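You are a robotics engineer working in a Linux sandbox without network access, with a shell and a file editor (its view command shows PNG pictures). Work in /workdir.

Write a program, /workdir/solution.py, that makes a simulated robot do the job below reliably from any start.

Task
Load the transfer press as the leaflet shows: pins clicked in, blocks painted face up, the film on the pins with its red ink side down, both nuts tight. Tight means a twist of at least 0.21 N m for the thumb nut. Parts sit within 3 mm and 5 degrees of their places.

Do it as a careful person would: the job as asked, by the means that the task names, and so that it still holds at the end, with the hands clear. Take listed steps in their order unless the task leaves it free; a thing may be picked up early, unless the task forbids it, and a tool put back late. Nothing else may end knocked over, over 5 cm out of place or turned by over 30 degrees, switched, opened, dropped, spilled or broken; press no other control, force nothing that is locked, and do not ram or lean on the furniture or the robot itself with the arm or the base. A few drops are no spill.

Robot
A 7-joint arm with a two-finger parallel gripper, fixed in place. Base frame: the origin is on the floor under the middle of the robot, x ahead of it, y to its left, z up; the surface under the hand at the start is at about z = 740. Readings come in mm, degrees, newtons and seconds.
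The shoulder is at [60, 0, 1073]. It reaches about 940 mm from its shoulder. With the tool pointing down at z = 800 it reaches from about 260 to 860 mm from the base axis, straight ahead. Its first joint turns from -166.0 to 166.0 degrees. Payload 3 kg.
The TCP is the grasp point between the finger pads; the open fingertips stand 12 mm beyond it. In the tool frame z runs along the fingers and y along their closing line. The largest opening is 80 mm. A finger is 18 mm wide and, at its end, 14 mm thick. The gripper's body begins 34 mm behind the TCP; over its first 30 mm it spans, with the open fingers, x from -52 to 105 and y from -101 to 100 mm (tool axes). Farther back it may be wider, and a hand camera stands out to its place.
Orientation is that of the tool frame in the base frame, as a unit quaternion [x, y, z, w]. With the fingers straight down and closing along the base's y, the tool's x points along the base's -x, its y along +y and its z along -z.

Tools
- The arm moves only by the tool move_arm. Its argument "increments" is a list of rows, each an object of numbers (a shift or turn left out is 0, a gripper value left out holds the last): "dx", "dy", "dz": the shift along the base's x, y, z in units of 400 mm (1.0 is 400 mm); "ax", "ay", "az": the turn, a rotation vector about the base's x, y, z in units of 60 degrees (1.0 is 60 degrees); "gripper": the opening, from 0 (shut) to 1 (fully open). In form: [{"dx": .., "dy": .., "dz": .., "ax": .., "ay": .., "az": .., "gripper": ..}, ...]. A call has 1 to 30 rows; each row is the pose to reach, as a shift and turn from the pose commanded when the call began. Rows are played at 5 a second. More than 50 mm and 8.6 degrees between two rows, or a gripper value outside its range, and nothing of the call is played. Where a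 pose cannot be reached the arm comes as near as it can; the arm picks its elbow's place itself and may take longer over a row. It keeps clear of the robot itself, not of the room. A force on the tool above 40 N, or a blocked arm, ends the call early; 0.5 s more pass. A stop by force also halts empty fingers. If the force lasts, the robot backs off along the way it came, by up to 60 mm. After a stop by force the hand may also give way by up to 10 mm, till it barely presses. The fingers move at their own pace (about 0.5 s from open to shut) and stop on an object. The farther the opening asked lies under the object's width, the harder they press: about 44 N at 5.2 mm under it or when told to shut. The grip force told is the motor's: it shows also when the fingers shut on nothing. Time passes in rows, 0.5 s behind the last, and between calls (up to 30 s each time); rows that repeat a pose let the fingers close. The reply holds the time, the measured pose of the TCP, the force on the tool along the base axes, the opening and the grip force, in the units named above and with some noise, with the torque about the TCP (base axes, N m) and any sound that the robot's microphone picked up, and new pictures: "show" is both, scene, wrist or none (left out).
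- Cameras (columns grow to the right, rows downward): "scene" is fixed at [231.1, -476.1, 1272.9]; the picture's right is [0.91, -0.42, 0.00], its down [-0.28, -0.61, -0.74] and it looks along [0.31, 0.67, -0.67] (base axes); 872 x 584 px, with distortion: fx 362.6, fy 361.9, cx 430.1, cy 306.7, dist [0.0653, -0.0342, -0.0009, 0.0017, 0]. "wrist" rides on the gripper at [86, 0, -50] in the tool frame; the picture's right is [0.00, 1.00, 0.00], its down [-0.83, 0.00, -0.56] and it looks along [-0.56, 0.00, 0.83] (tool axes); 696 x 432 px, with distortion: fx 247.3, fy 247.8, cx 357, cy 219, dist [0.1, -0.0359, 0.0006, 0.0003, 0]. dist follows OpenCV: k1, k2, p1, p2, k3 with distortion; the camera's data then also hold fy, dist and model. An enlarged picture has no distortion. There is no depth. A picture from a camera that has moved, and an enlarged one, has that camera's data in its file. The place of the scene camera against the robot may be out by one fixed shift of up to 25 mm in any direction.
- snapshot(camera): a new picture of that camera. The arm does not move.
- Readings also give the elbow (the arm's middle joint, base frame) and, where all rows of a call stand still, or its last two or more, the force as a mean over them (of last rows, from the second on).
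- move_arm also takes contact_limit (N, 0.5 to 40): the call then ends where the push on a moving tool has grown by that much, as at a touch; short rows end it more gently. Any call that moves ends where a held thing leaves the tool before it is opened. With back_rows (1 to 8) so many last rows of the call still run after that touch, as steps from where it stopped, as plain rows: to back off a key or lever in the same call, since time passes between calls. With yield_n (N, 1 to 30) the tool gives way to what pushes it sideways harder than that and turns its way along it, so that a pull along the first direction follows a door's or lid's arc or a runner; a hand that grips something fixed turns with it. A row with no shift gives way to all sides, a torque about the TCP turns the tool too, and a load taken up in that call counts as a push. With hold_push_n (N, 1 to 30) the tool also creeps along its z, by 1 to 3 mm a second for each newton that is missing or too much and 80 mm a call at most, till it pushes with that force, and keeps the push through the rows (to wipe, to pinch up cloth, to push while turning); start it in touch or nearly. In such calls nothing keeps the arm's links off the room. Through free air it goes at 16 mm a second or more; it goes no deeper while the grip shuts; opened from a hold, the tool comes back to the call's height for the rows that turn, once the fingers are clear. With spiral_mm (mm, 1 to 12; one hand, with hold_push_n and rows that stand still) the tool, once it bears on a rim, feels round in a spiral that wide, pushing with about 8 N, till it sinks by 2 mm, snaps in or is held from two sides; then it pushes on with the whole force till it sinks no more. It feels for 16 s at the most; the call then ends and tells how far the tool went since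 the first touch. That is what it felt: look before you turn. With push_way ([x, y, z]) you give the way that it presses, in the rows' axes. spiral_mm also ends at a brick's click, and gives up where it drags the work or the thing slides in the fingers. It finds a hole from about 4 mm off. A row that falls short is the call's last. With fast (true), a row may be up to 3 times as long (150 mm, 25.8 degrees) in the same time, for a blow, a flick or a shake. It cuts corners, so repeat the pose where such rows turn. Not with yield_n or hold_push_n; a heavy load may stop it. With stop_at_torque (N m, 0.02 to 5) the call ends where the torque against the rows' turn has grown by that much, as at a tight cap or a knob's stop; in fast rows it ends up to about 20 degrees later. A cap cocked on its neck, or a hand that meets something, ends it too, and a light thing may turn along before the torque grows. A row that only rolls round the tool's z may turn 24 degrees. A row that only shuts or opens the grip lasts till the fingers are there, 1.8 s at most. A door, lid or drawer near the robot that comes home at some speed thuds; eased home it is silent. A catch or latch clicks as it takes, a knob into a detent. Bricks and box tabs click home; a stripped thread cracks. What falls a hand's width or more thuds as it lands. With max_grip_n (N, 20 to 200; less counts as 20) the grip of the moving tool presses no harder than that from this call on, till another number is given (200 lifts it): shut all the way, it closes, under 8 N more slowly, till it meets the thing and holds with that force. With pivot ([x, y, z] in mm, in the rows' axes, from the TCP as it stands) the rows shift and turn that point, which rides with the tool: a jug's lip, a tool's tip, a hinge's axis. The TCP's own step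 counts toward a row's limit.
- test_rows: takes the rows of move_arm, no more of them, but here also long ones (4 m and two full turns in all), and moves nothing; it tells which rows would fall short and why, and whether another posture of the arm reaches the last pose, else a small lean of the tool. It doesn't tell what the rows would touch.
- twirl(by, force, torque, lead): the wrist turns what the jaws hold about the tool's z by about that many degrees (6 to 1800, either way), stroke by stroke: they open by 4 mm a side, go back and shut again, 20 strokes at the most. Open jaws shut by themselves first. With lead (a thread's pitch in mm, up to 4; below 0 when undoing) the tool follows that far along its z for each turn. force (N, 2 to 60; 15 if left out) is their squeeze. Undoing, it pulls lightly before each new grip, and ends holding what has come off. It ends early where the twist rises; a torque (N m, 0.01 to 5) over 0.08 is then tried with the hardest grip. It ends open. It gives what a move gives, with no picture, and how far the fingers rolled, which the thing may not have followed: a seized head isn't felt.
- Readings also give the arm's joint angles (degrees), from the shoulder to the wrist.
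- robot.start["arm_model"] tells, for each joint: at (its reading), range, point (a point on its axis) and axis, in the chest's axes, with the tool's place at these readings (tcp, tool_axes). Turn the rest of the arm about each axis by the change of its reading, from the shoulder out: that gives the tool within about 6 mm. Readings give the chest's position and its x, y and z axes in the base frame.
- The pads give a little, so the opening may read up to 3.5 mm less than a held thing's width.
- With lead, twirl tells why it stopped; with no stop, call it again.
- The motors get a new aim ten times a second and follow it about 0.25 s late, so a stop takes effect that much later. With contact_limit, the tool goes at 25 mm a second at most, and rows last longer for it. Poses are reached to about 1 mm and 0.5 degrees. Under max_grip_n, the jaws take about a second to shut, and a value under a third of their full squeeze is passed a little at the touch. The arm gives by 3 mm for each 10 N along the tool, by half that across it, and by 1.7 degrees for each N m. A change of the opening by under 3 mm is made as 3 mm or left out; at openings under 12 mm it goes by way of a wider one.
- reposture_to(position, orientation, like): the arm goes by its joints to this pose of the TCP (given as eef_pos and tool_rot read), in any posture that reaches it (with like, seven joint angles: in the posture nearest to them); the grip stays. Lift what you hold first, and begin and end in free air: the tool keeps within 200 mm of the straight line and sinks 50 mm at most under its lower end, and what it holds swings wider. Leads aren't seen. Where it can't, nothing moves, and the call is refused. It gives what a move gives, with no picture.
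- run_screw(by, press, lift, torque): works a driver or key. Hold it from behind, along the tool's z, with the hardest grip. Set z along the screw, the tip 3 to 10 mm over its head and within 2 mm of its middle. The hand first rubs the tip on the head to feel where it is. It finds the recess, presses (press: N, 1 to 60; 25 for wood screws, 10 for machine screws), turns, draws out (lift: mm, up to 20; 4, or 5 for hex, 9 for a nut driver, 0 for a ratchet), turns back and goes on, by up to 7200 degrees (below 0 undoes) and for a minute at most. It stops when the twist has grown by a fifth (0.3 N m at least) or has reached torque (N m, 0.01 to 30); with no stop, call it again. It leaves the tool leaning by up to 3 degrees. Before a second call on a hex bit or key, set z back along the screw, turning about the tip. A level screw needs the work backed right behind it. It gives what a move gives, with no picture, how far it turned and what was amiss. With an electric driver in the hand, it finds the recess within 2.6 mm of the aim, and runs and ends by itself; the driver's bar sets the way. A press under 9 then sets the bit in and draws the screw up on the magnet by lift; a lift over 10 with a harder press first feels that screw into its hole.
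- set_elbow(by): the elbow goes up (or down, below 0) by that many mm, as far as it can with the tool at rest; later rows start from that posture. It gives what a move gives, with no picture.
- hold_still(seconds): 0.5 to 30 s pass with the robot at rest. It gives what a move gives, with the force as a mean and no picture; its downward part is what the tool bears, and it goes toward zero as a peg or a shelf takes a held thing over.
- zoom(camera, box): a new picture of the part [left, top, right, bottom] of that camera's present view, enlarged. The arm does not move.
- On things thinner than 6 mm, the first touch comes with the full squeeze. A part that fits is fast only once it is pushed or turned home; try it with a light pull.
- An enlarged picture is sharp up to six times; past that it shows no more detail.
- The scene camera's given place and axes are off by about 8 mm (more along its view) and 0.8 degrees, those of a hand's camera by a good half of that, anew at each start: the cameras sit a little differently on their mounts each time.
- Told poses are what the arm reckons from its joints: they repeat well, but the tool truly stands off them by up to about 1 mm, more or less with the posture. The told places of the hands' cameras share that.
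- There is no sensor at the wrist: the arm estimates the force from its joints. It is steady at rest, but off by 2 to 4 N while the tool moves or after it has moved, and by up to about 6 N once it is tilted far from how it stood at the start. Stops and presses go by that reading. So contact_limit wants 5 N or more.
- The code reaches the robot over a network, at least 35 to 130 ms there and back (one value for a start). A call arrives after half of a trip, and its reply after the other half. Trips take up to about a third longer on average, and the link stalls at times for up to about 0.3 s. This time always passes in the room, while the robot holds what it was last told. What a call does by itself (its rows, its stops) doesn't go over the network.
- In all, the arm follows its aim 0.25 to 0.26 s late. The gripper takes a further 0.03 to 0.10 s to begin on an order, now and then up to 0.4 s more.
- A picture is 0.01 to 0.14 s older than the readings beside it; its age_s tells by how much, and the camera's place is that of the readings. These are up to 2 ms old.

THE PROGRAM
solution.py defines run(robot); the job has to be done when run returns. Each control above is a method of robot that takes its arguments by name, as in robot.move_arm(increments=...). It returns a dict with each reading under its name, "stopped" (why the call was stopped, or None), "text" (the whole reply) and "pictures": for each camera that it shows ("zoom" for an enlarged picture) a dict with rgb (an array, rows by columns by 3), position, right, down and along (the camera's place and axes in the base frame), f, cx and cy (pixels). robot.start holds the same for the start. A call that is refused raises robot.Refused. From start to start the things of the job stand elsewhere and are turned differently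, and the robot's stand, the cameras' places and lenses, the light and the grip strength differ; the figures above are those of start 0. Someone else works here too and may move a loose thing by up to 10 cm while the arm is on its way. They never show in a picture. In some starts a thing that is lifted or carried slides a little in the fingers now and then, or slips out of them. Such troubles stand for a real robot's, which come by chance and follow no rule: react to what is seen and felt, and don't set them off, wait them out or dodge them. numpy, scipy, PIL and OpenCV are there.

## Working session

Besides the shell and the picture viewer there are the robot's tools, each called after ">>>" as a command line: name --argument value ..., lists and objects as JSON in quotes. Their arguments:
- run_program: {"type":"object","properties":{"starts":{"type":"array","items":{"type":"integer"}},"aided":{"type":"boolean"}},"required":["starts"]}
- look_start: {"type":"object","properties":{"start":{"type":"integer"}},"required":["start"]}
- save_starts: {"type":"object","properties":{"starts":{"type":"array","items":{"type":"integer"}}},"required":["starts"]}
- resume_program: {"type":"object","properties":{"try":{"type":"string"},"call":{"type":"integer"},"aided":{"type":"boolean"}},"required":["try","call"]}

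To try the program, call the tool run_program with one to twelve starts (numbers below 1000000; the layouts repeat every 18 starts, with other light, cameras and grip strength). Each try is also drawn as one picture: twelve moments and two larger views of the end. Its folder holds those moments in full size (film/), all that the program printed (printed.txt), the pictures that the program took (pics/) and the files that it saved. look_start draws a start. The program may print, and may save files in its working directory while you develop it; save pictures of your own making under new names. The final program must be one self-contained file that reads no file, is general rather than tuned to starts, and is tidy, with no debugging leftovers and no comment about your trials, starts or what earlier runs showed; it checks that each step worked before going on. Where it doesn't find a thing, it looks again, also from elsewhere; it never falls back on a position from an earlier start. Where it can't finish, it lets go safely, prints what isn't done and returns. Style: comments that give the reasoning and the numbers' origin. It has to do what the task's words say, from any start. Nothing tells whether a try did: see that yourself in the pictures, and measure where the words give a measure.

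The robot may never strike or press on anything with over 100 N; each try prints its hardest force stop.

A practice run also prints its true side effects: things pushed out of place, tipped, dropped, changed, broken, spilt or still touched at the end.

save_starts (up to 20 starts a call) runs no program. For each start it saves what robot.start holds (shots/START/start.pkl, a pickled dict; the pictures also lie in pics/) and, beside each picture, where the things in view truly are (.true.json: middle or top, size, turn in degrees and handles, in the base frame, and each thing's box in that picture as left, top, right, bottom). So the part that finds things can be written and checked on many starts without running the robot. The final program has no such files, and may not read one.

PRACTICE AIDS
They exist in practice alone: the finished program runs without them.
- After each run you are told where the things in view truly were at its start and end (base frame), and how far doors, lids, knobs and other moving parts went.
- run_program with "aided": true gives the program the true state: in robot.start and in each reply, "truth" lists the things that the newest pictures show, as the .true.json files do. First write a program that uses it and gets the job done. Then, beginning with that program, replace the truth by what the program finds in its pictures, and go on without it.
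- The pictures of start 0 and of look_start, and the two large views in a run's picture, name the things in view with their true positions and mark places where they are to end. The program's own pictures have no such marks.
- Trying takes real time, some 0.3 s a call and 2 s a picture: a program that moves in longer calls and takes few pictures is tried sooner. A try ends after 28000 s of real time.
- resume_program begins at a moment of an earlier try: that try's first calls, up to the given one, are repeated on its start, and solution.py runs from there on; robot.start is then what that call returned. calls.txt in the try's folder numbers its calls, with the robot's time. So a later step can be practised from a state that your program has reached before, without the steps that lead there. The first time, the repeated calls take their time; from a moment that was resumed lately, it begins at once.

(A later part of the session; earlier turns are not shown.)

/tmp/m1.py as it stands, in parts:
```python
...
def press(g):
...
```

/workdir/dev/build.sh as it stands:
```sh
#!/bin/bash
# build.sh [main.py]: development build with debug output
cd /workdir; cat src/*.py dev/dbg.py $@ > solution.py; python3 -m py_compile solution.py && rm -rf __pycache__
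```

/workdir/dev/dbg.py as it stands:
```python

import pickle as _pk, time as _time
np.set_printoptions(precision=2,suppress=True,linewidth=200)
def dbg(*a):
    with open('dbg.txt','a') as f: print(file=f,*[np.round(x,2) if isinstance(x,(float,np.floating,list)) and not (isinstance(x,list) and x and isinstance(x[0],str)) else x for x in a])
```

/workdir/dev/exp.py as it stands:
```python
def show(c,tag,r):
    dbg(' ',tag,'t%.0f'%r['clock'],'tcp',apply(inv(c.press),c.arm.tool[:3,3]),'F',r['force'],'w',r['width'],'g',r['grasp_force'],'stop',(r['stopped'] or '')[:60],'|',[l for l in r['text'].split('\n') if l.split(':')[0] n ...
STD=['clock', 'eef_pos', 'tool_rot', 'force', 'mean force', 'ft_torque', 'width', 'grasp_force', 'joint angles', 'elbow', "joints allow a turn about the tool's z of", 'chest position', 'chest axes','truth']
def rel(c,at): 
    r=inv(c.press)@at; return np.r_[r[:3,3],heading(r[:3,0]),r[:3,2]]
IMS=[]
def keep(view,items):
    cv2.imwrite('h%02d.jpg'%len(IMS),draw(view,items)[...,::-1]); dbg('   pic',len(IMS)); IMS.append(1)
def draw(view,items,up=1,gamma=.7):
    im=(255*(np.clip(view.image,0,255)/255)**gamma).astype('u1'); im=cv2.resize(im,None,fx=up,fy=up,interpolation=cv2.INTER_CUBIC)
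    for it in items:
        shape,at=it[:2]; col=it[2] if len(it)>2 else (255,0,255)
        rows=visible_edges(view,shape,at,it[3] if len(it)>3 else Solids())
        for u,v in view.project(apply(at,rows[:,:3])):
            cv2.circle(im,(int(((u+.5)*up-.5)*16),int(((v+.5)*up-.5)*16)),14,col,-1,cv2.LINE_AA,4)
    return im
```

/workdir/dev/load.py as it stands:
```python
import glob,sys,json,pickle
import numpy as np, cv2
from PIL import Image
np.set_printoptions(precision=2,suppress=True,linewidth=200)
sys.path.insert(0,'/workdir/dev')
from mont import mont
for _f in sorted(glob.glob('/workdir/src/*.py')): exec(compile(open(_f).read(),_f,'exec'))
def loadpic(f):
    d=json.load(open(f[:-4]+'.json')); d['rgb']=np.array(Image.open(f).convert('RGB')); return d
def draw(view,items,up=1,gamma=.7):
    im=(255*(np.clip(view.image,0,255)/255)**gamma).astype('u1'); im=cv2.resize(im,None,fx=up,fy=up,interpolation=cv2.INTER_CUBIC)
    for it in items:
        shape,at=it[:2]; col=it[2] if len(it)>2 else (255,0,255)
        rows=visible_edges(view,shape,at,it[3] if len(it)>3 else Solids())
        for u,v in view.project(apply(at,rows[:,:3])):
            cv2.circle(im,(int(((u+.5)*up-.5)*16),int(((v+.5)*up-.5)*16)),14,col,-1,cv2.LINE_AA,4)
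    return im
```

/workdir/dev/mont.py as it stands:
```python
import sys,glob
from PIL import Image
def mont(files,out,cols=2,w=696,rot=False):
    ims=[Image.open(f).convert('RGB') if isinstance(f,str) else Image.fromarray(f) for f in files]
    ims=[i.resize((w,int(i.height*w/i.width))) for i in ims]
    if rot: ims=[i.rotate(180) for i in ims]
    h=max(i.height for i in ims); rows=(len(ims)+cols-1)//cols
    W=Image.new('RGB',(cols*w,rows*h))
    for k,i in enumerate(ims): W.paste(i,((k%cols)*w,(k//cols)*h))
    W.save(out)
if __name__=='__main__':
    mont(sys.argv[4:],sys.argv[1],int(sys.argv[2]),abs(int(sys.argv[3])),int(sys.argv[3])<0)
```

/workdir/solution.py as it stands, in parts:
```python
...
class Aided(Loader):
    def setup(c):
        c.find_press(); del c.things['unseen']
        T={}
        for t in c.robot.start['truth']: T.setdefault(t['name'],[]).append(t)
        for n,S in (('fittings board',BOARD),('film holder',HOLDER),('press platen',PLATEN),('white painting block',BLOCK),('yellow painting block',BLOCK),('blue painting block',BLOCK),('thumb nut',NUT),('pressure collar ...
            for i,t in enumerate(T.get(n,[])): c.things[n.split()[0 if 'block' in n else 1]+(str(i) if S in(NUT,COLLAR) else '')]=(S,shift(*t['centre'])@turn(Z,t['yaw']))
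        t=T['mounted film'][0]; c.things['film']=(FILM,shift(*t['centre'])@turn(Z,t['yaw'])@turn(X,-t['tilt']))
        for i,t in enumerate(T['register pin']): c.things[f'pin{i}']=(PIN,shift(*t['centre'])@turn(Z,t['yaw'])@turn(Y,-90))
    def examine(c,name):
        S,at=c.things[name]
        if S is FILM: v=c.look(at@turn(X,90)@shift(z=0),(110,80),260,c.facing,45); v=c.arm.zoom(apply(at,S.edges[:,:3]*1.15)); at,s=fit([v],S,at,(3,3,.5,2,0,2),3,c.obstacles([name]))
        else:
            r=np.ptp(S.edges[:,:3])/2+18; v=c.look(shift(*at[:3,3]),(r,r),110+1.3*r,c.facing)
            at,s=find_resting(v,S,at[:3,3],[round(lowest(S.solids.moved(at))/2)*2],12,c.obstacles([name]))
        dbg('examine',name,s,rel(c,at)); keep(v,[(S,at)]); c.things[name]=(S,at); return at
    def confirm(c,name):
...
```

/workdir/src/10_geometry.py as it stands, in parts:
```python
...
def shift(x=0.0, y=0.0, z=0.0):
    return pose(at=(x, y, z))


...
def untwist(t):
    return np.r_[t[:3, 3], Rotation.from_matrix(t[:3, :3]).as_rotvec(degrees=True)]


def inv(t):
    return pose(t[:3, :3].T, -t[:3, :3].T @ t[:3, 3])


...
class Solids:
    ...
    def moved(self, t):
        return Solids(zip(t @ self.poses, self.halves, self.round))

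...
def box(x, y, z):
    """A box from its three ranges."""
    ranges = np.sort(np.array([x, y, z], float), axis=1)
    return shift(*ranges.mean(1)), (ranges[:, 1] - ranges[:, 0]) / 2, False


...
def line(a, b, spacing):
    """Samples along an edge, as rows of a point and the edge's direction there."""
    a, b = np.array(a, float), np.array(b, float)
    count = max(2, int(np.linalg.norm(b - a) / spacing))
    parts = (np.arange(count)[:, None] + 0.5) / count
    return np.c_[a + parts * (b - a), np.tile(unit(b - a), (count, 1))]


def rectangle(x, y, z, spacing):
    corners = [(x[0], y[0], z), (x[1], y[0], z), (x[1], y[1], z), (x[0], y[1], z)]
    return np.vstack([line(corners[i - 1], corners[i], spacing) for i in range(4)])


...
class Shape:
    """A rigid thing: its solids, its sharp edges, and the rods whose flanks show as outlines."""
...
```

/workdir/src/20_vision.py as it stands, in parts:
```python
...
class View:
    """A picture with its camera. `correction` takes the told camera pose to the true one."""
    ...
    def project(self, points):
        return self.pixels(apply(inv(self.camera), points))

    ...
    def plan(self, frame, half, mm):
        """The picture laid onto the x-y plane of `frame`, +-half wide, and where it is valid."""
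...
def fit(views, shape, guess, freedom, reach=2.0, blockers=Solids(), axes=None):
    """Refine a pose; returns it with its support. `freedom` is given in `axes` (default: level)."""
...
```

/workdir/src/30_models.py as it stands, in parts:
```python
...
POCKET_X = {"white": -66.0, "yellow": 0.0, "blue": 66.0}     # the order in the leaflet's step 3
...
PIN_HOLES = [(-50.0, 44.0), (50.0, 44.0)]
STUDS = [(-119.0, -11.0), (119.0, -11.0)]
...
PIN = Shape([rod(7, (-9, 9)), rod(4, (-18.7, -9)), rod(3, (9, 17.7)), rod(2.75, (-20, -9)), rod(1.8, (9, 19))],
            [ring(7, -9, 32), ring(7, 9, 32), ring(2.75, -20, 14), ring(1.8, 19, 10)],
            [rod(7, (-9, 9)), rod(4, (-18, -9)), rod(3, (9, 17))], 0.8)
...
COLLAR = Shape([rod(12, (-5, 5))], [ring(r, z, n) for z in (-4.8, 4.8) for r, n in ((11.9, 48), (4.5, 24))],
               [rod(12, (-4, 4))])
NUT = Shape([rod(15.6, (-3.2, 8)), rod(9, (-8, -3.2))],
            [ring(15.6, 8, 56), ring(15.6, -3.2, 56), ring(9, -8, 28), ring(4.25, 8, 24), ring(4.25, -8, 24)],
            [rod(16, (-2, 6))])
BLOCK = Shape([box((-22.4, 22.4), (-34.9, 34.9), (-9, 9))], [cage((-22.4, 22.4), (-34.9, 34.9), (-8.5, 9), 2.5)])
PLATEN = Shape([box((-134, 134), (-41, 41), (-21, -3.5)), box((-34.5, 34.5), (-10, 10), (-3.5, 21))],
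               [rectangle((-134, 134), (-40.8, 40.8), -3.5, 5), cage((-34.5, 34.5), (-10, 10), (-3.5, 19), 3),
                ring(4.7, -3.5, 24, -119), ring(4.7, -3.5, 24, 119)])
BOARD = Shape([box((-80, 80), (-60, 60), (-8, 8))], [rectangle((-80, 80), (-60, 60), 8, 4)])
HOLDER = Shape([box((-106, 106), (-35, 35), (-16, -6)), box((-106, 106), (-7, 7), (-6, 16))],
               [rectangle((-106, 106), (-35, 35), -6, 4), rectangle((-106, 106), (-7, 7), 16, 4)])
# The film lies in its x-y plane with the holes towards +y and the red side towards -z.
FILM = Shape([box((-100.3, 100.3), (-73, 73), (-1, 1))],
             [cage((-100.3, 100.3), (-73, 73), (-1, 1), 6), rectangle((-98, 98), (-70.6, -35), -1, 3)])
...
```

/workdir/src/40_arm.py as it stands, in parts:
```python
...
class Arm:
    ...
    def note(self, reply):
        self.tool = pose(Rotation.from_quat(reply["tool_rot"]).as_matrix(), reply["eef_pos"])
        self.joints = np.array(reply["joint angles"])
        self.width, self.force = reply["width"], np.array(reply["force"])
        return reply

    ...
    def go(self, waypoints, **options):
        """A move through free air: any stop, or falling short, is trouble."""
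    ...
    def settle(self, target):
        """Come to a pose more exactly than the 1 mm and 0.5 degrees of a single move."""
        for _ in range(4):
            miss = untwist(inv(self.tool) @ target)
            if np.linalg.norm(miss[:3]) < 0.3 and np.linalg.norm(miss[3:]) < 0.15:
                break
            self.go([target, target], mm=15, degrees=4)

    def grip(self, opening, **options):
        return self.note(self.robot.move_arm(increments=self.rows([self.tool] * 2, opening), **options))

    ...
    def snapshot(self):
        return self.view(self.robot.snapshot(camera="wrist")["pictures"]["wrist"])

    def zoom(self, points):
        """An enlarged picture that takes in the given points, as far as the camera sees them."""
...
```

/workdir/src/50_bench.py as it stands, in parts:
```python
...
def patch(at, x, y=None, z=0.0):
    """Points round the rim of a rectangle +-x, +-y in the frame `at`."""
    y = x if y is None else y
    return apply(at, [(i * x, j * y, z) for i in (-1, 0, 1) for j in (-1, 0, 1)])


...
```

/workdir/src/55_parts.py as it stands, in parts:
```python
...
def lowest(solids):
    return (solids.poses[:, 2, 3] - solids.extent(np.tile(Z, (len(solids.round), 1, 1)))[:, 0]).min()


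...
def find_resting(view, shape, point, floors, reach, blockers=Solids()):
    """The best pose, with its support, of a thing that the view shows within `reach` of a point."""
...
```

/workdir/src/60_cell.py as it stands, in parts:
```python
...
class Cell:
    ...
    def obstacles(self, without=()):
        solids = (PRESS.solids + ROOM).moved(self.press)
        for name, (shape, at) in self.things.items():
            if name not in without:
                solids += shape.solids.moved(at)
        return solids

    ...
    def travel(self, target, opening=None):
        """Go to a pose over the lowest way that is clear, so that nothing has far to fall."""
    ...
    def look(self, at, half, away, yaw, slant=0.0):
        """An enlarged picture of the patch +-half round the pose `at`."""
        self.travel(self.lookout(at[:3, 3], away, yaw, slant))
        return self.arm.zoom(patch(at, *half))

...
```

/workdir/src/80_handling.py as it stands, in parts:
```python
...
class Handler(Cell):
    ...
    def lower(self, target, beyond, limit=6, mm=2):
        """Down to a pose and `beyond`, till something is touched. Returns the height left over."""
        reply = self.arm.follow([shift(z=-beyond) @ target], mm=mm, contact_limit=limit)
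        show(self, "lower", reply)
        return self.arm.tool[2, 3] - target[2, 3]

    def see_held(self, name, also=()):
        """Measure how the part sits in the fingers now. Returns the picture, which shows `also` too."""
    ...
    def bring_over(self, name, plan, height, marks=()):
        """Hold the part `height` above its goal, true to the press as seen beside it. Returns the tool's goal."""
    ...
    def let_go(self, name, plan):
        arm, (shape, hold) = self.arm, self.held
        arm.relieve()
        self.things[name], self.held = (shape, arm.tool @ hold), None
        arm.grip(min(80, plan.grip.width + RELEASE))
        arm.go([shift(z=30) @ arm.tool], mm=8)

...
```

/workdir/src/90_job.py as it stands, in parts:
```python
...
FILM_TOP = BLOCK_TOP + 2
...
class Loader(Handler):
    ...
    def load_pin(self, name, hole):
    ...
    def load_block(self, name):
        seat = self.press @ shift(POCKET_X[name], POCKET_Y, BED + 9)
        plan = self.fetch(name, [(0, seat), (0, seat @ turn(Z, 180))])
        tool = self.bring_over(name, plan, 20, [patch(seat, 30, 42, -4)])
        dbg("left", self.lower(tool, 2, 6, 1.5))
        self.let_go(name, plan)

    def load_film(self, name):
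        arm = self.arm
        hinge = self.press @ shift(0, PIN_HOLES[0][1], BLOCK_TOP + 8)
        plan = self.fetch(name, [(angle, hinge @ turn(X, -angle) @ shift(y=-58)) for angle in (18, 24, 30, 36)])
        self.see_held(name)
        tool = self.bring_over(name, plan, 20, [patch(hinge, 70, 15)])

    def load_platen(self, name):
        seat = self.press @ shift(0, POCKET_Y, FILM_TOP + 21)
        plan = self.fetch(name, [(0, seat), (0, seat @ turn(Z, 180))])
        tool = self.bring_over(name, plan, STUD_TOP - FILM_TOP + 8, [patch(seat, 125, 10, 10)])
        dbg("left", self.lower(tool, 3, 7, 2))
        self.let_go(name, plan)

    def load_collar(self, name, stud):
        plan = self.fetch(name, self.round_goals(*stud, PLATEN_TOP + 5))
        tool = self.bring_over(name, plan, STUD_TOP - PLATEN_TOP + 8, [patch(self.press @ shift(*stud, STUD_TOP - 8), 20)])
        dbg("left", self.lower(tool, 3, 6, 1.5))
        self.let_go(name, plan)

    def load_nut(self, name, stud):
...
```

View /tmp/m.png

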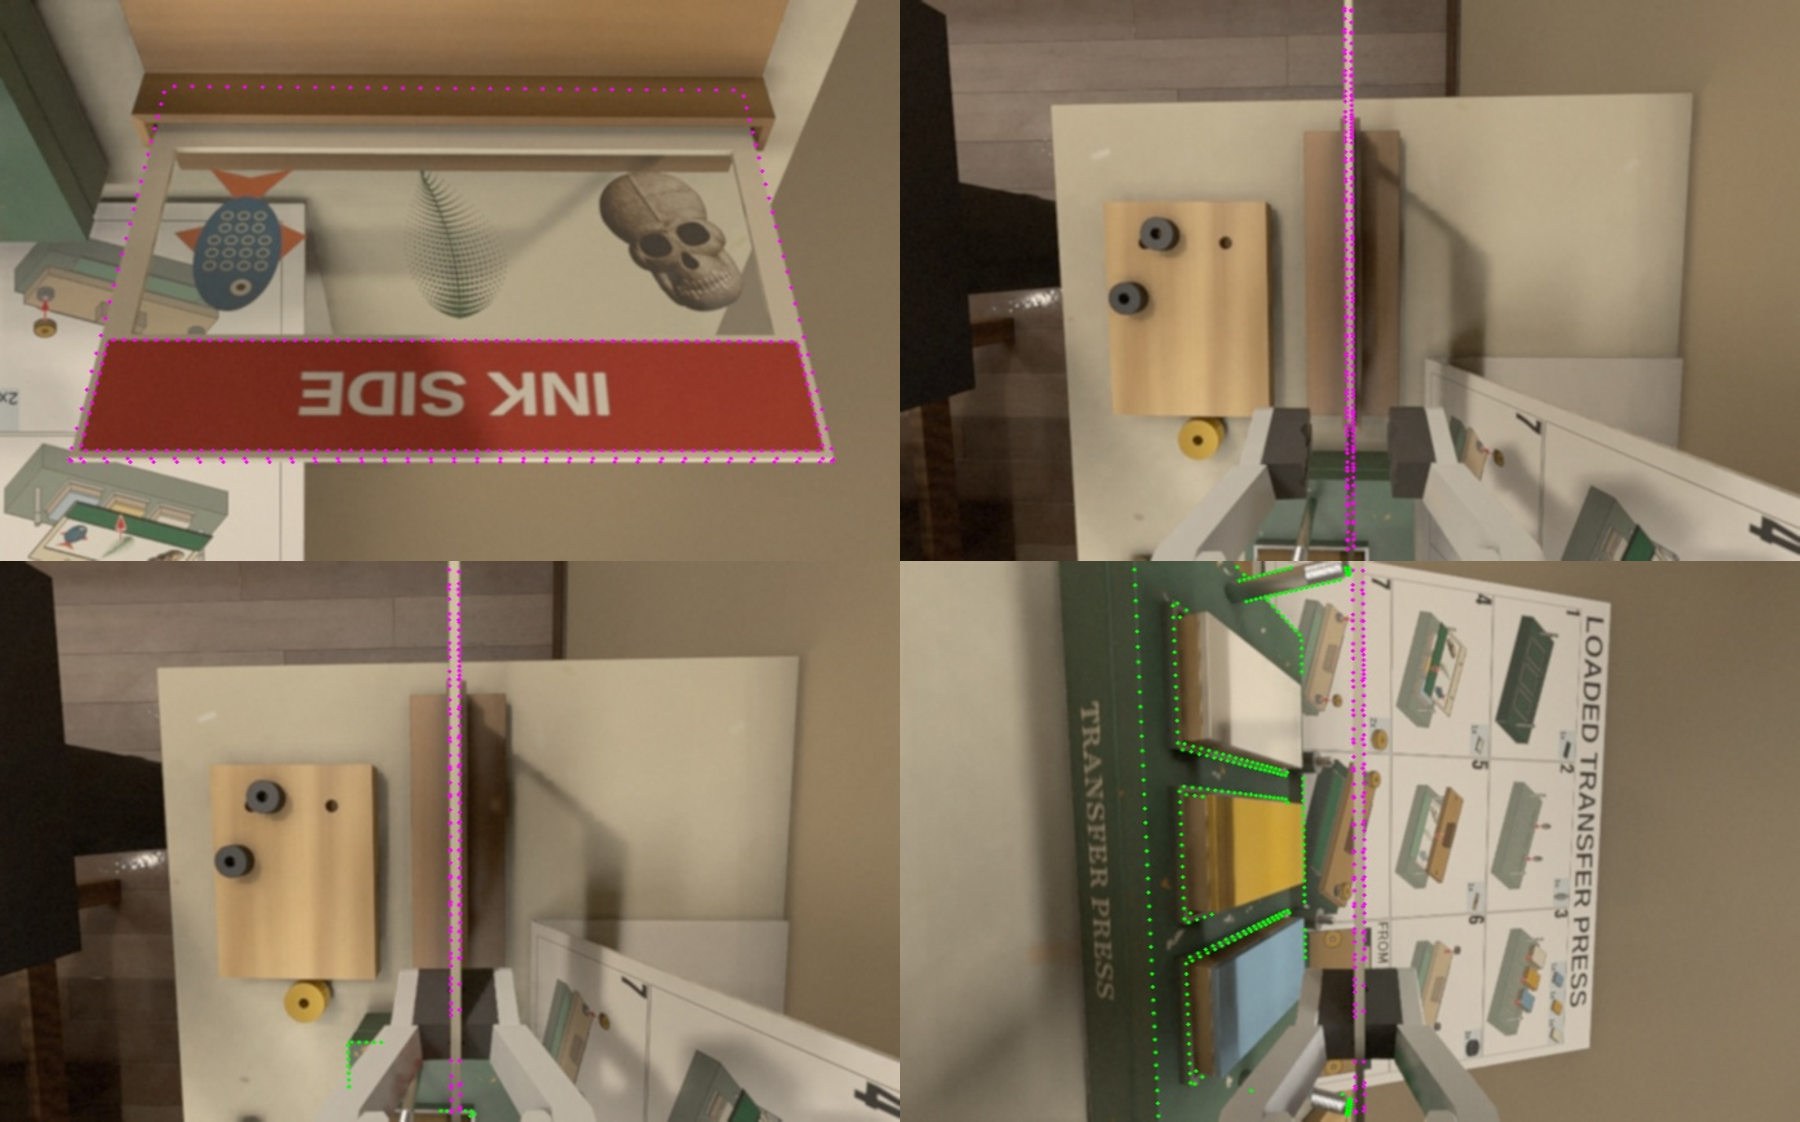

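```bash
cd /workdir; cat > dev/main_r.py <<'E'
def run(robot):
    v=View(robot.snapshot(camera='scene')['pictures']['scene'])
    P=shift(320.27,584.23,740)
    uv=v.project(patch(P@shift(0,0,90),140,90)); print(uv)
    robot.zoom(camera='scene',box=[int(x) for x in (*uv.min(0)-10,*uv.max(0)+10)])
    uv=v.project(patch(P@shift(0,44,80),70,30))
    robot.zoom(camera='scene',box=[int(x) for x in (*uv.min(0)-10,*uv.max(0)+10)])
E
dev/build.sh dev/main_r.py; tail -2 runs/017_start1/calls.txt
```

```text
277 436.7 s zoom
278 437.9 s move_arm
```

>>> resume_program --try "017_start1" --call 278 --aided true

```text
start 1: the program crashed; ended at 438 s after 2 calls; force stops 0; side effects: tp film is still touched; picture: runs/018_start1/film.png
truly, at the start (base frame, mm): white painting block middle [502.0, 427.0, 749.0], turned -14.0 degrees; yellow painting block middle [397.0, 460.0, 749.0], turned -5.0 degrees; blue painting block middle [222.0, 405.0, 749.0], turned -3.0 degrees; pressure collar middle [16.0, 463.0, 761.0], turned -140.0 degrees; pressure collar middle [62.0, 438.0, 761.0], turned 163.0 degrees; mounted film middle [48.0, 603.0, 823.0], turned 0.0 degrees; press platen middle [622.0, 665.0, 761.0], turned 74.0 degrees; register pin middle [-48.0, 418.0, 747.0], turned 15.0 degrees; thumb nut middle [172.0, 483.0, 748.0], turned -68.0 degrees; register pin middle [-63.0, 489.0, 747.0], turned -124.0 degrees; thumb nut middle [294.0, 426.0, 748.0], turned 154.0 degrees; fittings board middle [73.0, 478.0, 748.0], turned 0.0 degrees; film holder middle [48.0, 600.0, 756.0], turned 0.0 degrees; transfer press middle [320.0, 584.0, 789.0], turned 0.0 degrees; leaflet middle [320.0, 752.0, 873.0], turned 0.0 degrees
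truly, at the end (base frame, mm): white painting block middle [254.0, 573.0, 789.0], turned 0.0 degrees; yellow painting block middle [320.0, 574.0, 789.0], turned 0.0 degrees; blue painting block middle [386.0, 573.0, 789.0], turned 1.0 degrees; pressure collar middle [16.0, 463.0, 761.0], turned -140.0 degrees; pressure collar middle [62.0, 438.0, 761.0], turned 163.0 degrees; mounted film middle [320.0, 573.0, 844.0], turned -1.0 degrees; press platen middle [622.0, 665.0, 761.0], turned 74.0 degrees; register pin middle [270.0, 628.0, 789.0], turned -107.0 degrees; thumb nut middle [172.0, 483.0, 748.0], turned -68.0 degrees; register pin middle [370.0, 628.0, 789.0], turned -96.0 degrees; thumb nut middle [294.0, 426.0, 748.0], turned 154.0 degrees; transfer press middle [320.0, 584.0, 789.0], turned 0.0 degrees; leaflet middle [320.0, 752.0, 873.0], turned 0.0 degrees; fittings board middle [73.0, 478.0, 748.0], turned 0.0 degrees; film holder middle [48.0, 600.0, 756.0], turned 0.0 degrees; brown mailer left inner wall middle [724.0, 517.0, 741.0], turned to -0.0 degrees (shut 90.0, open 0.0)
truly, parts that move: brown mailer left inner wall turns from 90 (shut) to 0 (open) degrees: -0 at the start, -0 to -0 on the way, -0 at the end; brown mailer left wall top turns from 90 (shut) to 0 (open) degrees: -0 at the start, -0 to -0 on the way, -0 at the end; brown mailer left outer wall turns from 90 (shut) to 0 (open) degrees: -0 at the start, -0 to -0 on the way, -0 at the end; brown mailer left back ear turns from 90 (shut) to 0 (open) degrees: 0 at the start, 0 to 0 on the way, 0 at the end; brown mailer left front ear turns from 90 (shut) to 0 (open) degrees: -0 at the start, -0 to -0 on the way, -0 at the end
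[[547.18 451.45]
 [570.74 515.72]
 [599.78 595.43]
 [463.13 465.67]
 [477.42 533.29]
 [495.4  618.05]
 [375.25 481.5 ]
 [379.31 552.92]
 [384.76 642.42]]
Traceback (most recent call last):
  File "solution.py", line 1367, in run
    robot.zoom(camera='scene',box=[int(x) for x in (*uv.min(0)-10,*uv.max(0)+10)])
    ~~~~~~~~~~^^^^^^^^^^^^^^^^^^^^^^^^^^^^^^^^^^^^^^^^^^^^^^^^^^^^^^^^^^^^^^^^^^^^
Refused: 652 is not a number from 0 to 584
```

```bash
cd /workdir; cat >> dev/exp.py <<'E'
SHAPES=dict(PIN=PIN,COLLAR=COLLAR,NUT=NUT,BLOCK=BLOCK,PLATEN=PLATEN,BOARD=BOARD,HOLDER=HOLDER,FILM=FILM)
def sname(S): return [k for k,v in SHAPES.items() if v is S][0]
class Counted:
    def __init__(s,r): s.r=r; s.n=0; s.start=r.start; s.Refused=r.Refused
    def __getattr__(s,k):
        def f(**a):
            s.n+=1; return getattr(s.r,k)(**a)
        return f
def checkpoint(c,tag):
    _pk.dump(dict(start={k:v for k,v in c.robot.start.items()},press=c.press,corr=c.arm.correction,things={k:(sname(S),at) for k,(S,at) in c.things.items() if k!='unseen'},placed=getattr(c,'placed',None)),open(f'state_{tag}.pkl','wb')); dbg('CHECKPOINT',tag,'call',c.robot.n)
def restore(cls,robot,f):
    d=_pk.load(open(f,'rb')); now=robot.start; robot=Counted(robot); robot.start=d['start']; c=cls(robot); c.press=d['press']; c.arm.correction=d['corr']
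    c.things={k:(SHAPES[S],at) for k,(S,at) in d['things'].items()}
    if d['placed'] is not None: c.placed=d['placed']
    c.arm.note(robot.hold_still(seconds=.5)); return c
E
python3 - <<'E'
s=open('/workdir/dev/main_exp.py').read()
s=s[:s.index('def run(robot)')]
s=s.replace("""            at,s=find_resting(v,S,at[:3,3],[round(lowest(S.solids.moved(at))/2)*2],12,c.obstacles([name]))
""","""            old=at; at,s=find_resting(v,S,at[:3,3],[round(lowest(S.solids.moved(at))/2)*2],12,c.obstacles([name]))
            if S is PIN: at,s=fit([v],S,old,(1,1,.3,0,0,2),1)
""")
open('/workdir/dev/aided.py','w').write(s)
s=open('/workdir/src/90_job.py').read()
s=s.replace('''        self.see_held(name)
        tool = self.bring_over(name, plan, 20, [patch(hinge, 70, 15)])
''','''        dbg("film plan", rel(self, plan.goal), rel(self, plan.goal @ inv(plan.grip.hold)))
        tool = plan.goal @ inv(self.held[1])
        self.travel(shift(z=20) @ tool)
        arm.settle(shift(z=8) @ tool)
        self.lower(tool, 0, 6, 1)
        arm.snapshot()
        self.held = None
        for opening in (14, 24, 36, 48, 60, 70, 80):
            show(self, "open", arm.grip(opening))
        arm.snapshot()
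        arm.go([arm.tool @ shift(z=-40)], mm=5)
        self.things[name] = (FILM, self.press @ shift(0, -15, FILM_TOP - 1))
''').replace("shift(y=-58)","shift(y=-59)")
open('/workdir/src/90_job.py','w').write(s)
E
cat > dev/main_exp.py <<'E'
def run(robot):
    c=Aided(Counted(robot)); c.setup()
    for i in (0,1): c.load_pin(f'pin{i}',PIN_HOLES[i])
    checkpoint(c,'pins')
    for n in POCKET_X: c.load_block(n)
    checkpoint(c,'blocks')
    c.load_film('film')
    c.look(c.press@shift(0,-15,60),(115,85),220,c.facing)
    for x in (-50,50): c.arm.zoom(patch(c.press@shift(x,44,60),25))
    checkpoint(c,'film')
E
dev/build.sh dev/exp.py dev/aided.py dev/main_exp.py
cat > dev/log.sh <<'E'
#!/bin/bash
# log.sh run-prefix [from-pattern]
for d in /workdir/runs/$1*; do echo "== $d"; grep -v '^   pic' $d/dbg.txt | sed -n "/${2:-.}/,\$p" | sed 's/stopped in row/row/; s/: the force on the tool changed by as much//; s/ | \[\]//; s/  */ /g' | cut -c1-${3:-220}; done
E
chmod +x dev/log.sh
```

```text
(no output)
```

>>> run_program --starts '[1]' --aided true

```text
start 1: the program ran to its end; ended at 361 s after 237 calls; force stops 0; side effects: none; picture: runs/019_start1/film.png
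truly, at the start (base frame, mm): white painting block middle [502.0, 427.0, 749.0], turned -14.0 degrees; yellow painting block middle [397.0, 460.0, 749.0], turned -5.0 degrees; blue painting block middle [222.0, 405.0, 749.0], turned -3.0 degrees; pressure collar middle [16.0, 463.0, 761.0], turned -140.0 degrees; pressure collar middle [62.0, 438.0, 761.0], turned 163.0 degrees; mounted film middle [48.0, 603.0, 823.0], turned 0.0 degrees; press platen middle [622.0, 665.0, 761.0], turned 74.0 degrees; register pin middle [-48.0, 418.0, 747.0], turned 15.0 degrees; thumb nut middle [172.0, 483.0, 748.0], turned -68.0 degrees; register pin middle [-63.0, 489.0, 747.0], turned -124.0 degrees; thumb nut middle [294.0, 426.0, 748.0], turned 154.0 degrees; fittings board middle [73.0, 478.0, 748.0], turned 0.0 degrees; film holder middle [48.0, 600.0, 756.0], turned 0.0 degrees; transfer press middle [320.0, 584.0, 789.0], turned 0.0 degrees; leaflet middle [320.0, 752.0, 873.0], turned 0.0 degrees
truly, at the end (base frame, mm): white painting block middle [254.0, 573.0, 789.0], turned 0.0 degrees; yellow painting block middle [320.0, 573.0, 789.0], turned 0.0 degrees; blue painting block middle [386.0, 573.0, 789.0], turned 0.0 degrees; pressure collar middle [16.0, 463.0, 761.0], turned -140.0 degrees; pressure collar middle [62.0, 438.0, 761.0], turned 163.0 degrees; mounted film middle [322.0, 569.0, 799.0], turned 1.0 degrees; press platen middle [622.0, 665.0, 761.0], turned 74.0 degrees; register pin middle [270.0, 628.0, 789.0], turned -94.0 degrees; thumb nut middle [172.0, 483.0, 748.0], turned -68.0 degrees; register pin middle [370.0, 628.0, 789.0], turned -77.0 degrees; thumb nut middle [294.0, 426.0, 748.0], turned 154.0 degrees; leaflet middle [320.0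, 752.0, 873.0], turned 0.0 degrees; transfer press middle [320.0, 584.0, 789.0], turned 0.0 degrees; film holder middle [48.0, 600.0, 756.0], turned 0.0 degrees; fittings board middle [73.0, 478.0, 748.0], turned 0.0 degrees
truly, parts that move: brown mailer left inner wall turns from 90 (shut) to 0 (open) degrees: -0 at the start, -0 to -0 on the way, -0 at the end; brown mailer left wall top turns from 90 (shut) to 0 (open) degrees: -0 at the start, -0 to -0 on the way, -0 at the end; brown mailer left outer wall turns from 90 (shut) to 0 (open) degrees: -0 at the start, -0 to -0 on the way, -0 at the end; brown mailer left front ear turns from 90 (shut) to 0 (open) degrees: -0 at the start, -0 to -0 on the way, -0 at the end
```

```bash
cd /workdir; dev/log.sh 019 "CHECKPOINT blocks"; python3 dev/mont.py /tmp/m.png 3 620 $(ls runs/019_start1/pics/*.png | tail -5)
```

```text
== /workdir/runs/019_start1
CHECKPOINT blocks call 193
examine film 0.92 [-271.93 19. 83.14 0.03 -0. 1. -0.04]
pick film [-271.93 19. 83.14 0.03 -0. 1. -0.04] tool [-231.93 21.64 146.09 178.65 -0.5 -0.04 -0.87] cost 0.0 open 22
confirm film 0.89 -0.01 [ 0. -0.55 0. ]
 lower t323 tcp [-231.85 20.41 146.08] F [-0.8 1.1 1.5] w 22.3 g 0.1 stop 
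 grip t325 tcp [-231.75 20.61 146.18] F [-0.7 1.7 1.6] w 1.5 g 39.2 stop 
 lift t327 tcp [-231.14 22.01 176.18] F [-0.3 0.4 0.8] w 1.5 g 38.7 stop 
film plan [ 0. -12.11 84.23 0. -0. 0.31 0.95] [ 40. -72.03 103.7 -151.23 -0.5 0.82 -0.27]
 lower t340 tcp [ 40.31 -72.21 103.98] F [0.5 1.3 0.5] w 1.5 g 39.5 stop 
 open t341 tcp [ 40.11 -72.11 104.38] F [0.3 1.3 0. ] w 14.5 g 0.0 stop 
 open t343 tcp [ 40.11 -72.11 104.38] F [ 0.2 1.5 -0.1] w 24.6 g 0.0 stop 
 open t344 tcp [ 40.11 -72.11 104.38] F [0. 1.4 0. ] w 36.5 g 0.1 stop 
 open t345 tcp [ 40.11 -72.11 104.38] F [0.2 1.3 0.1] w 47.5 g 0.2 stop 
 open t346 tcp [ 40.11 -72.11 104.38] F [0.1 1.5 0.2] w 59.4 g 0.1 stop 
 open t347 tcp [ 40.11 -72.11 104.38] F [0. 1.4 0. ] w 69.5 g 0.0 stop 
 open t348 tcp [ 40.11 -72.11 104.38] F [0.2 1.4 0.2] w 79.6 g 0.1 stop 
CHECKPOINT film call 237
```

View /tmp/m.png

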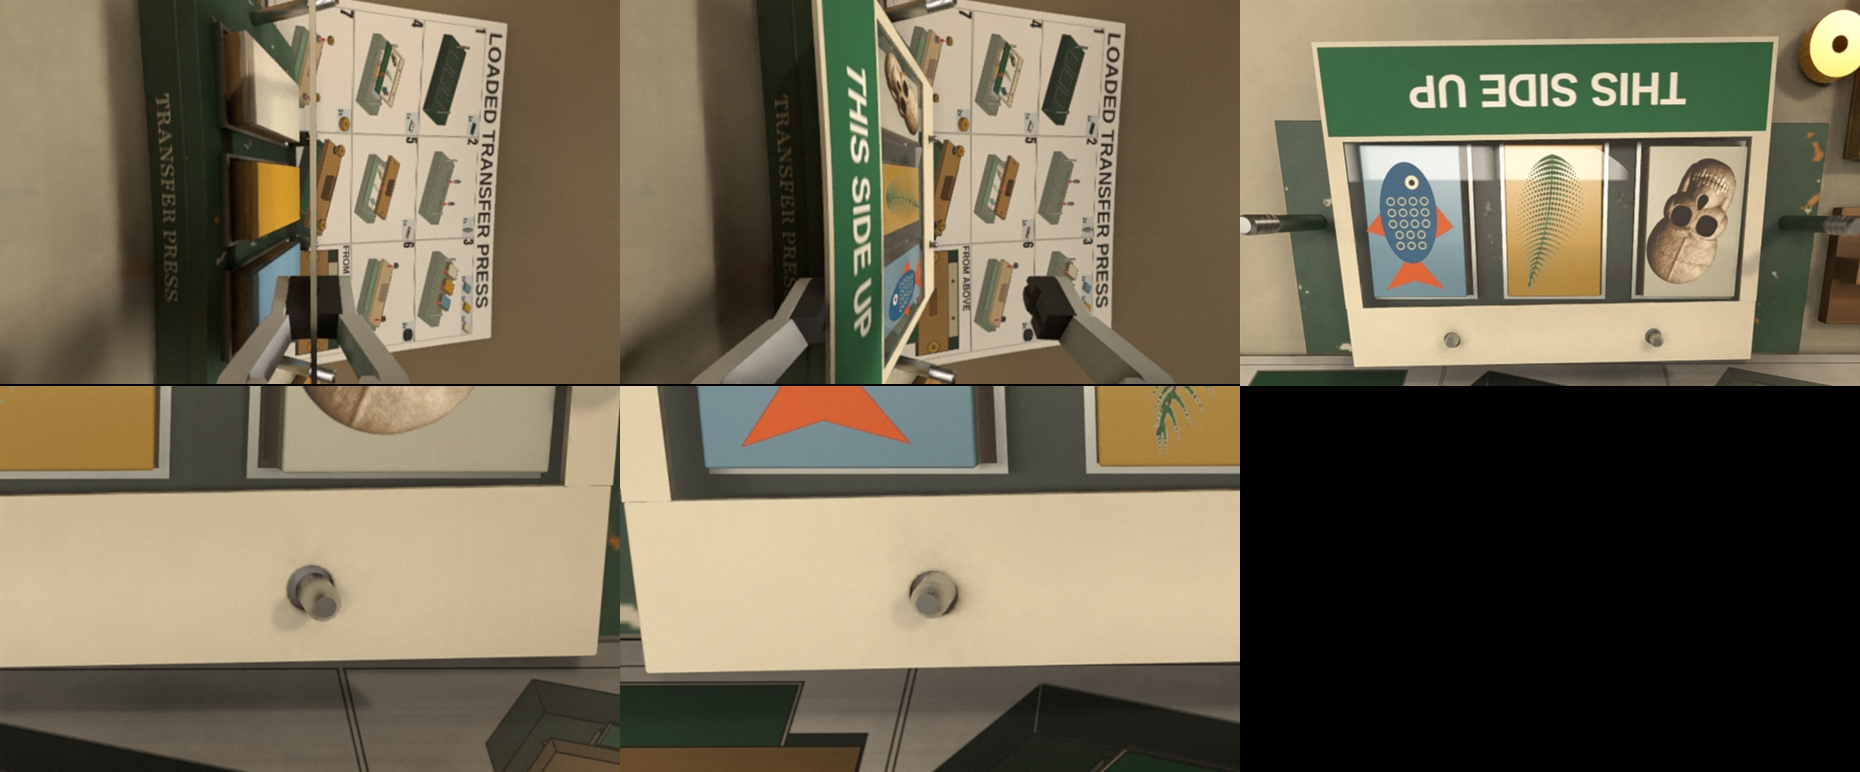

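```bash
cd /workdir; cat > /tmp/q.py <<'E'
exec(open('dev/load.py').read())
d=pickle.load(open('runs/019_start1/state_film.pkl','rb')); P=d['press']
fs=sorted(glob.glob('runs/019_start1/pics/*zoom.png'))[-3:]
V=[View(loadpic(f),d['corr']) for f in fs]
F=Shape([box((-100.3,100.3),(-73,73),(-1,1))],[rectangle((-100.3,100.3),(-73,73),1,3),rectangle((-98,98),(-70.6,-35),1,3)])
at,s=fit(V[:1],F,P@shift(1,-15,59),(2,2,.3,.2,.2,1),2); print(untwist(inv(P)@at),s)
ims=[]
for v in V:
    im,ok=v.plan(at@shift(0,0,1),(110,80),.125); im=(im*ok[...,None]).astype('u1')
    for x in range(-110,111,10): cv2.line(im,((x+110)*8,0),((x+110)*8,1280),(255,0,255),1)
    for y in range(-80,81,10): cv2.line(im,(0,(y+80)*8),(1760,(y+80)*8),(255,0,255),1)
    ims.append(im)
ims[0][920:,:880]=ims[1][920:,:880]; ims[0][920:,880:]=ims[2][920:,880:]
Image.fromarray(ims[0]).save('/tmp/m.png')
E
python3 /tmp/q.py
```

```text
[  1.73 -15.15  59.03   0.05   0.     0.99] 0.9702868185321739
```

View /tmp/m.png

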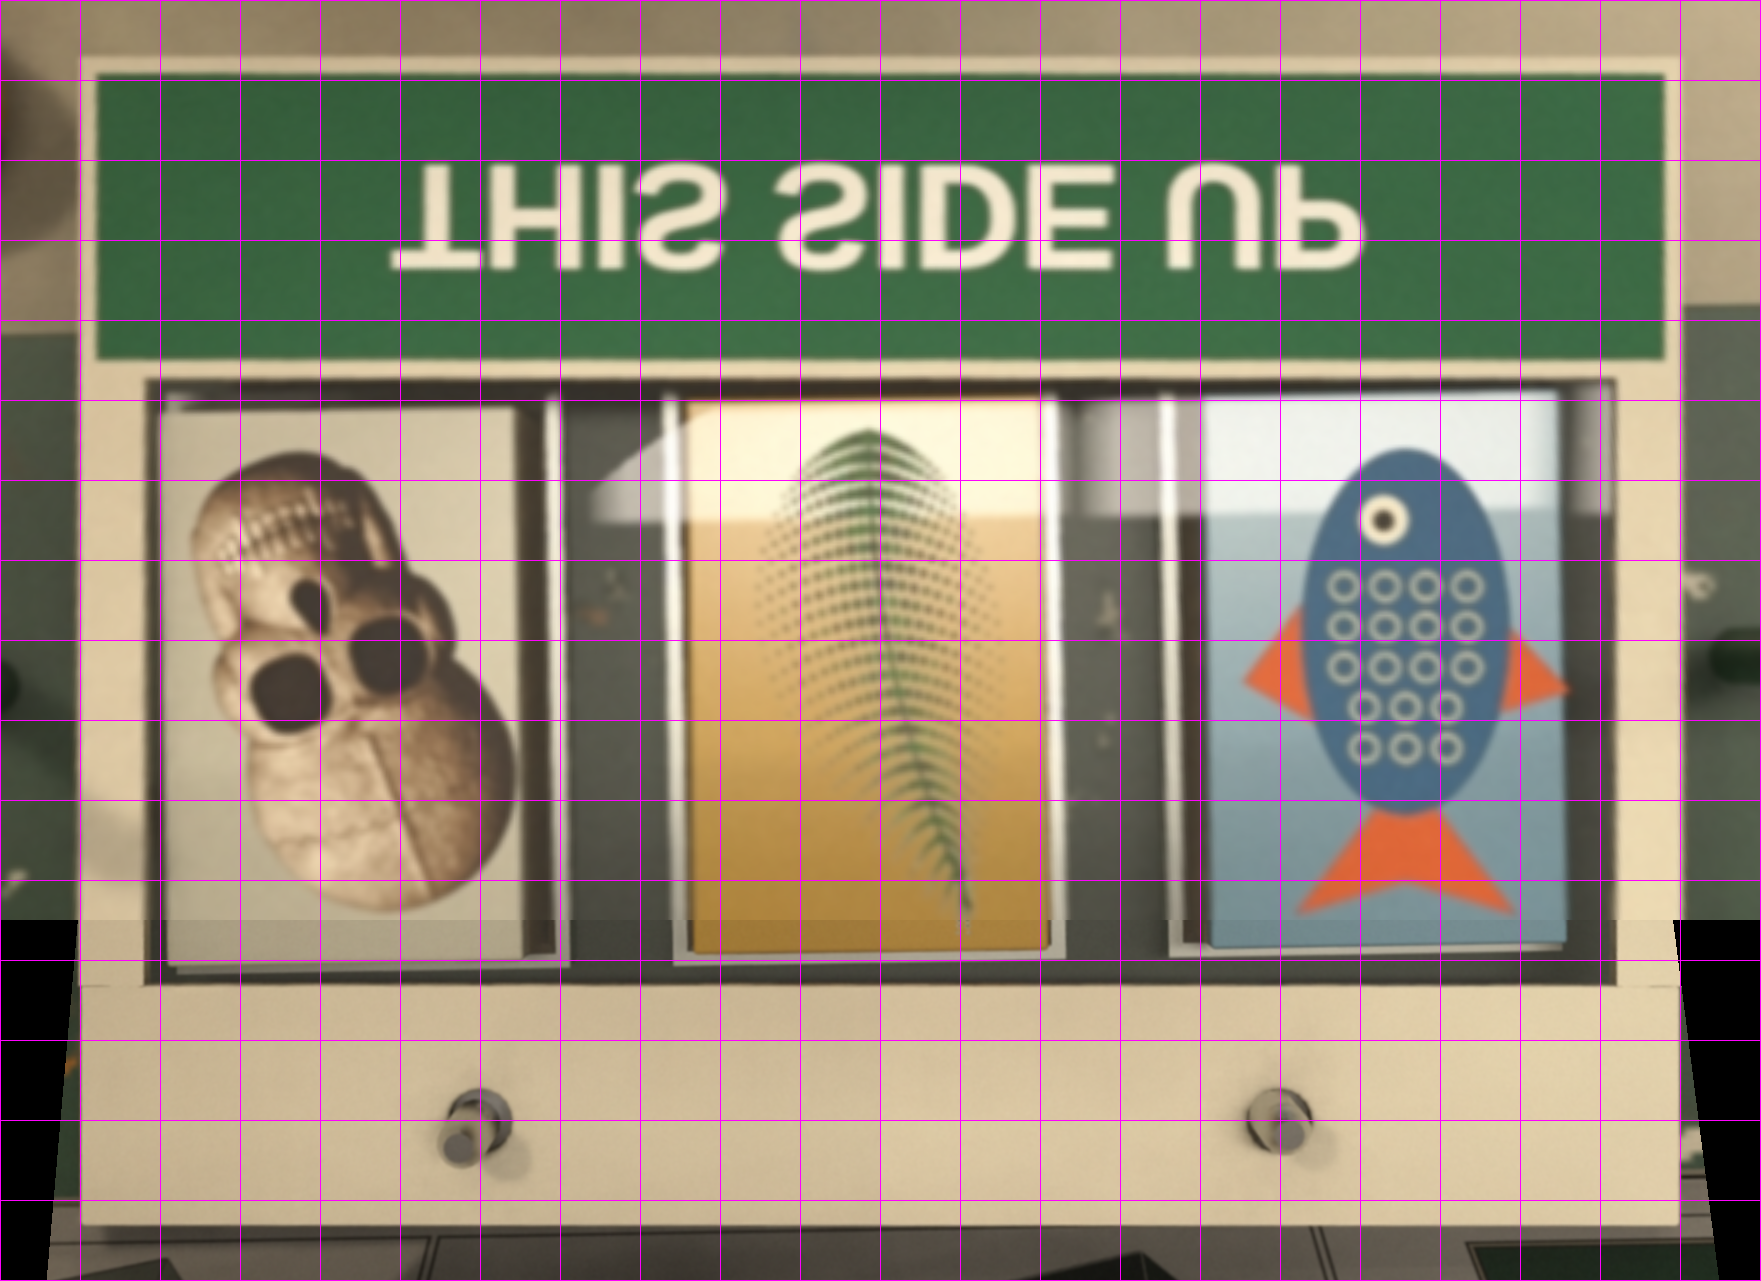

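```bash
cd /workdir; python3 - <<'E'
s=open('src/30_models.py').read()
a=s.index("FILM = Shape"); b=s.index("\n\n\n# -----",a)
s=s[:a]+'''FILM_HOLE_Y = 60.0
FILM = Shape([box((-100, 100), (-73, 73), (-1, 1))],
             [edges for z in (-1, 1) for edges in (
                 rectangle((-100.2, 100.2), (-73, 73), z, 6), rectangle((-98, 98), (-70.6, -35), z, 3),
                 rectangle((-92, 92), (-32.7, 43), z, 6))])'''+s[b:]
open('src/30_models.py','w').write(s)
s=open('src/90_job.py').read()
s=s.replace("shift(y=-59)","shift(y=-FILM_HOLE_Y)")
open('src/90_job.py','w').write(s)
E
cat > dev/main_r.py <<'E'
def run(robot):
    c=restore(Aided,robot,'/workdir/runs/019_start1/state_film.pkl')
    c.load_platen('platen')
    for i in (0,1): c.load_collar(f'collar{i}',STUDS[i])
    checkpoint(c,'collars')
    for i in (0,1): c.load_nut(f'nut{i}',STUDS[i])
E
dev/build.sh dev/exp.py dev/aided.py dev/main_r.py
```

```text
(no output)
```

>>> resume_program --try "019_start1" --call 237 --aided true

```text
start 1: the program crashed; ended at 417 s after 34 calls; force stops 0; side effects: none; picture: runs/020_start1/film.png
truly, at the start (base frame, mm): white painting block middle [502.0, 427.0, 749.0], turned -14.0 degrees; yellow painting block middle [397.0, 460.0, 749.0], turned -5.0 degrees; blue painting block middle [222.0, 405.0, 749.0], turned -3.0 degrees; pressure collar middle [16.0, 463.0, 761.0], turned -140.0 degrees; pressure collar middle [62.0, 438.0, 761.0], turned 163.0 degrees; mounted film middle [48.0, 603.0, 823.0], turned 0.0 degrees; press platen middle [622.0, 665.0, 761.0], turned 74.0 degrees; register pin middle [-48.0, 418.0, 747.0], turned 15.0 degrees; thumb nut middle [172.0, 483.0, 748.0], turned -68.0 degrees; register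 pin middle [-63.0, 489.0, 747.0], turned -124.0 degrees; thumb nut middle [294.0, 426.0, 748.0], turned 154.0 degrees; fittings board middle [73.0, 478.0, 748.0], turned 0.0 degrees; film holder middle [48.0, 600.0, 756.0], turned 0.0 degrees; transfer press middle [320.0, 584.0, 789.0], turned 0.0 degrees; leaflet middle [320.0, 752.0, 873.0], turned 0.0 degrees
truly, at the end (base frame, mm): white painting block middle [254.0, 573.0, 789.0], turned 0.0 degrees; pressure collar middle [16.0, 463.0, 761.0], turned -140.0 degrees; pressure collar middle [62.0, 438.0, 761.0], turned 163.0 degrees; mounted film middle [322.0, 569.0, 799.0], turned 1.0 degrees; press platen middle [320.0, 574.0, 821.0], turned 0.0 degrees; register pin middle [270.0, 628.0, 789.0], turned -94.0 degrees; thumb nut middle [172.0, 483.0, 748.0], turned -68.0 degrees; register pin middle [370.0, 628.0, 789.0], turned -77.0 degrees; thumb nut middle [294.0, 426.0, 748.0], turned 154.0 degrees; fittings board middle [73.0, 478.0, 748.0], turned 0.0 degrees; film holder middle [48.0, 600.0, 756.0], turned 0.0 degrees; transfer press middle [320.0, 584.0, 789.0], turned 0.0 degrees; leaflet middle [320.0, 752.0, 873.0], turned 0.0 degrees
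truly, parts that move: brown mailer left inner wall turns from 90 (shut) to 0 (open) degrees: -0 at the start, -0 to -0 on the way, -0 at the end; brown mailer left wall top turns from 90 (shut) to 0 (open) degrees: -0 at the start, -0 to -0 on the way, -0 at the end; brown mailer left outer wall turns from 90 (shut) to 0 (open) degrees: -0 at the start, -0 to -0 on the way, -0 at the end; brown mailer left front ear turns from 90 (shut) to 0 (open) degrees: -0 at the start, -0 to -0 on the way, -0 at the end; brown mailer left back ear turns from 90 (shut) to 0 (open) degrees: 0 at the start, 0 to 0 on the way, 0 at the end; brown mailer left lid wing turns from 90 (shut) to 0 (open) degrees: 0 at the start, 0 to 0 on the way, 0 at the end
Traceback (most recent call last):
  File "solution.py", line 1432, in run
    for i in (0,1): c.load_collar(f'collar{i}',STUDS[i])
                    ~~~~~~~~~~~~~^^^^^^^^^^^^^^^^^^^^^^^
  File "solution.py", line 1355, in load_collar
    plan = self.fetch(name, self.round_goals(*stud, PLATEN_TOP + 5))
  File "solution.py", line 1203, in fetch
    raise Trouble(f"there is no way to take hold of the {name}")
<run_path>.Trouble: there is no way to take hold of the collar0
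```

```bash
cd /workdir; dev/log.sh 020 . 500
```

```text
== /workdir/runs/020_start1
examine platen 0.91 [302.26 80.99 21. 73.53 -0. -0. 1. ]
pick platen [302.26 80.99 21. 73.53 -0. -0. 1. ] tool [302.26 80.99 36.64 73.53 0.17 0.56 -0.81] cost 12.0 open 31
confirm platen 0.76 0.09 [-0.06 0.1 0.01]
 lower t382 tcp [302.05 81.08 35.59] F [0.9 0.6 0.8] w 30.9 g 0.1 stop 
 grip t384 tcp [302.45 80.78 35.89] F [ 1.3 -0.4 0.5] w 19.9 g 39.4 stop 
 lift t385 tcp [302.25 80.58 50.89] F [ 1.3 -0.3 -2.7] w 19.9 g 38.7 stop 
held platen 0.79 1 [ 0.15 -0.18 -0.21] [-0.03 0. -0.65]
press seen 0.0 [0. 0. 0.]
 lower t407 tcp [ 0.21 -10.55 95.68] F [ 0.4 0.2 -2. ] w 19.9 g 38.2 stop row 3 a
left 0.61
examine collar0 0.84 [-303.71 -120.21 21.04 -0.09 -0. -0. 1. ]
```

```bash
cd /workdir; python3 - <<'E'
s=open('src/80_handling.py').read()
s=s.replace("self.things[name], self.held = (shape, arm.tool @ hold), None","self.things[name], self.held = (shape, plan.goal), None")
open('src/80_handling.py','w').write(s)
E
dev/build.sh dev/exp.py dev/aided.py dev/main_r.py
```

```text
(no output)
```

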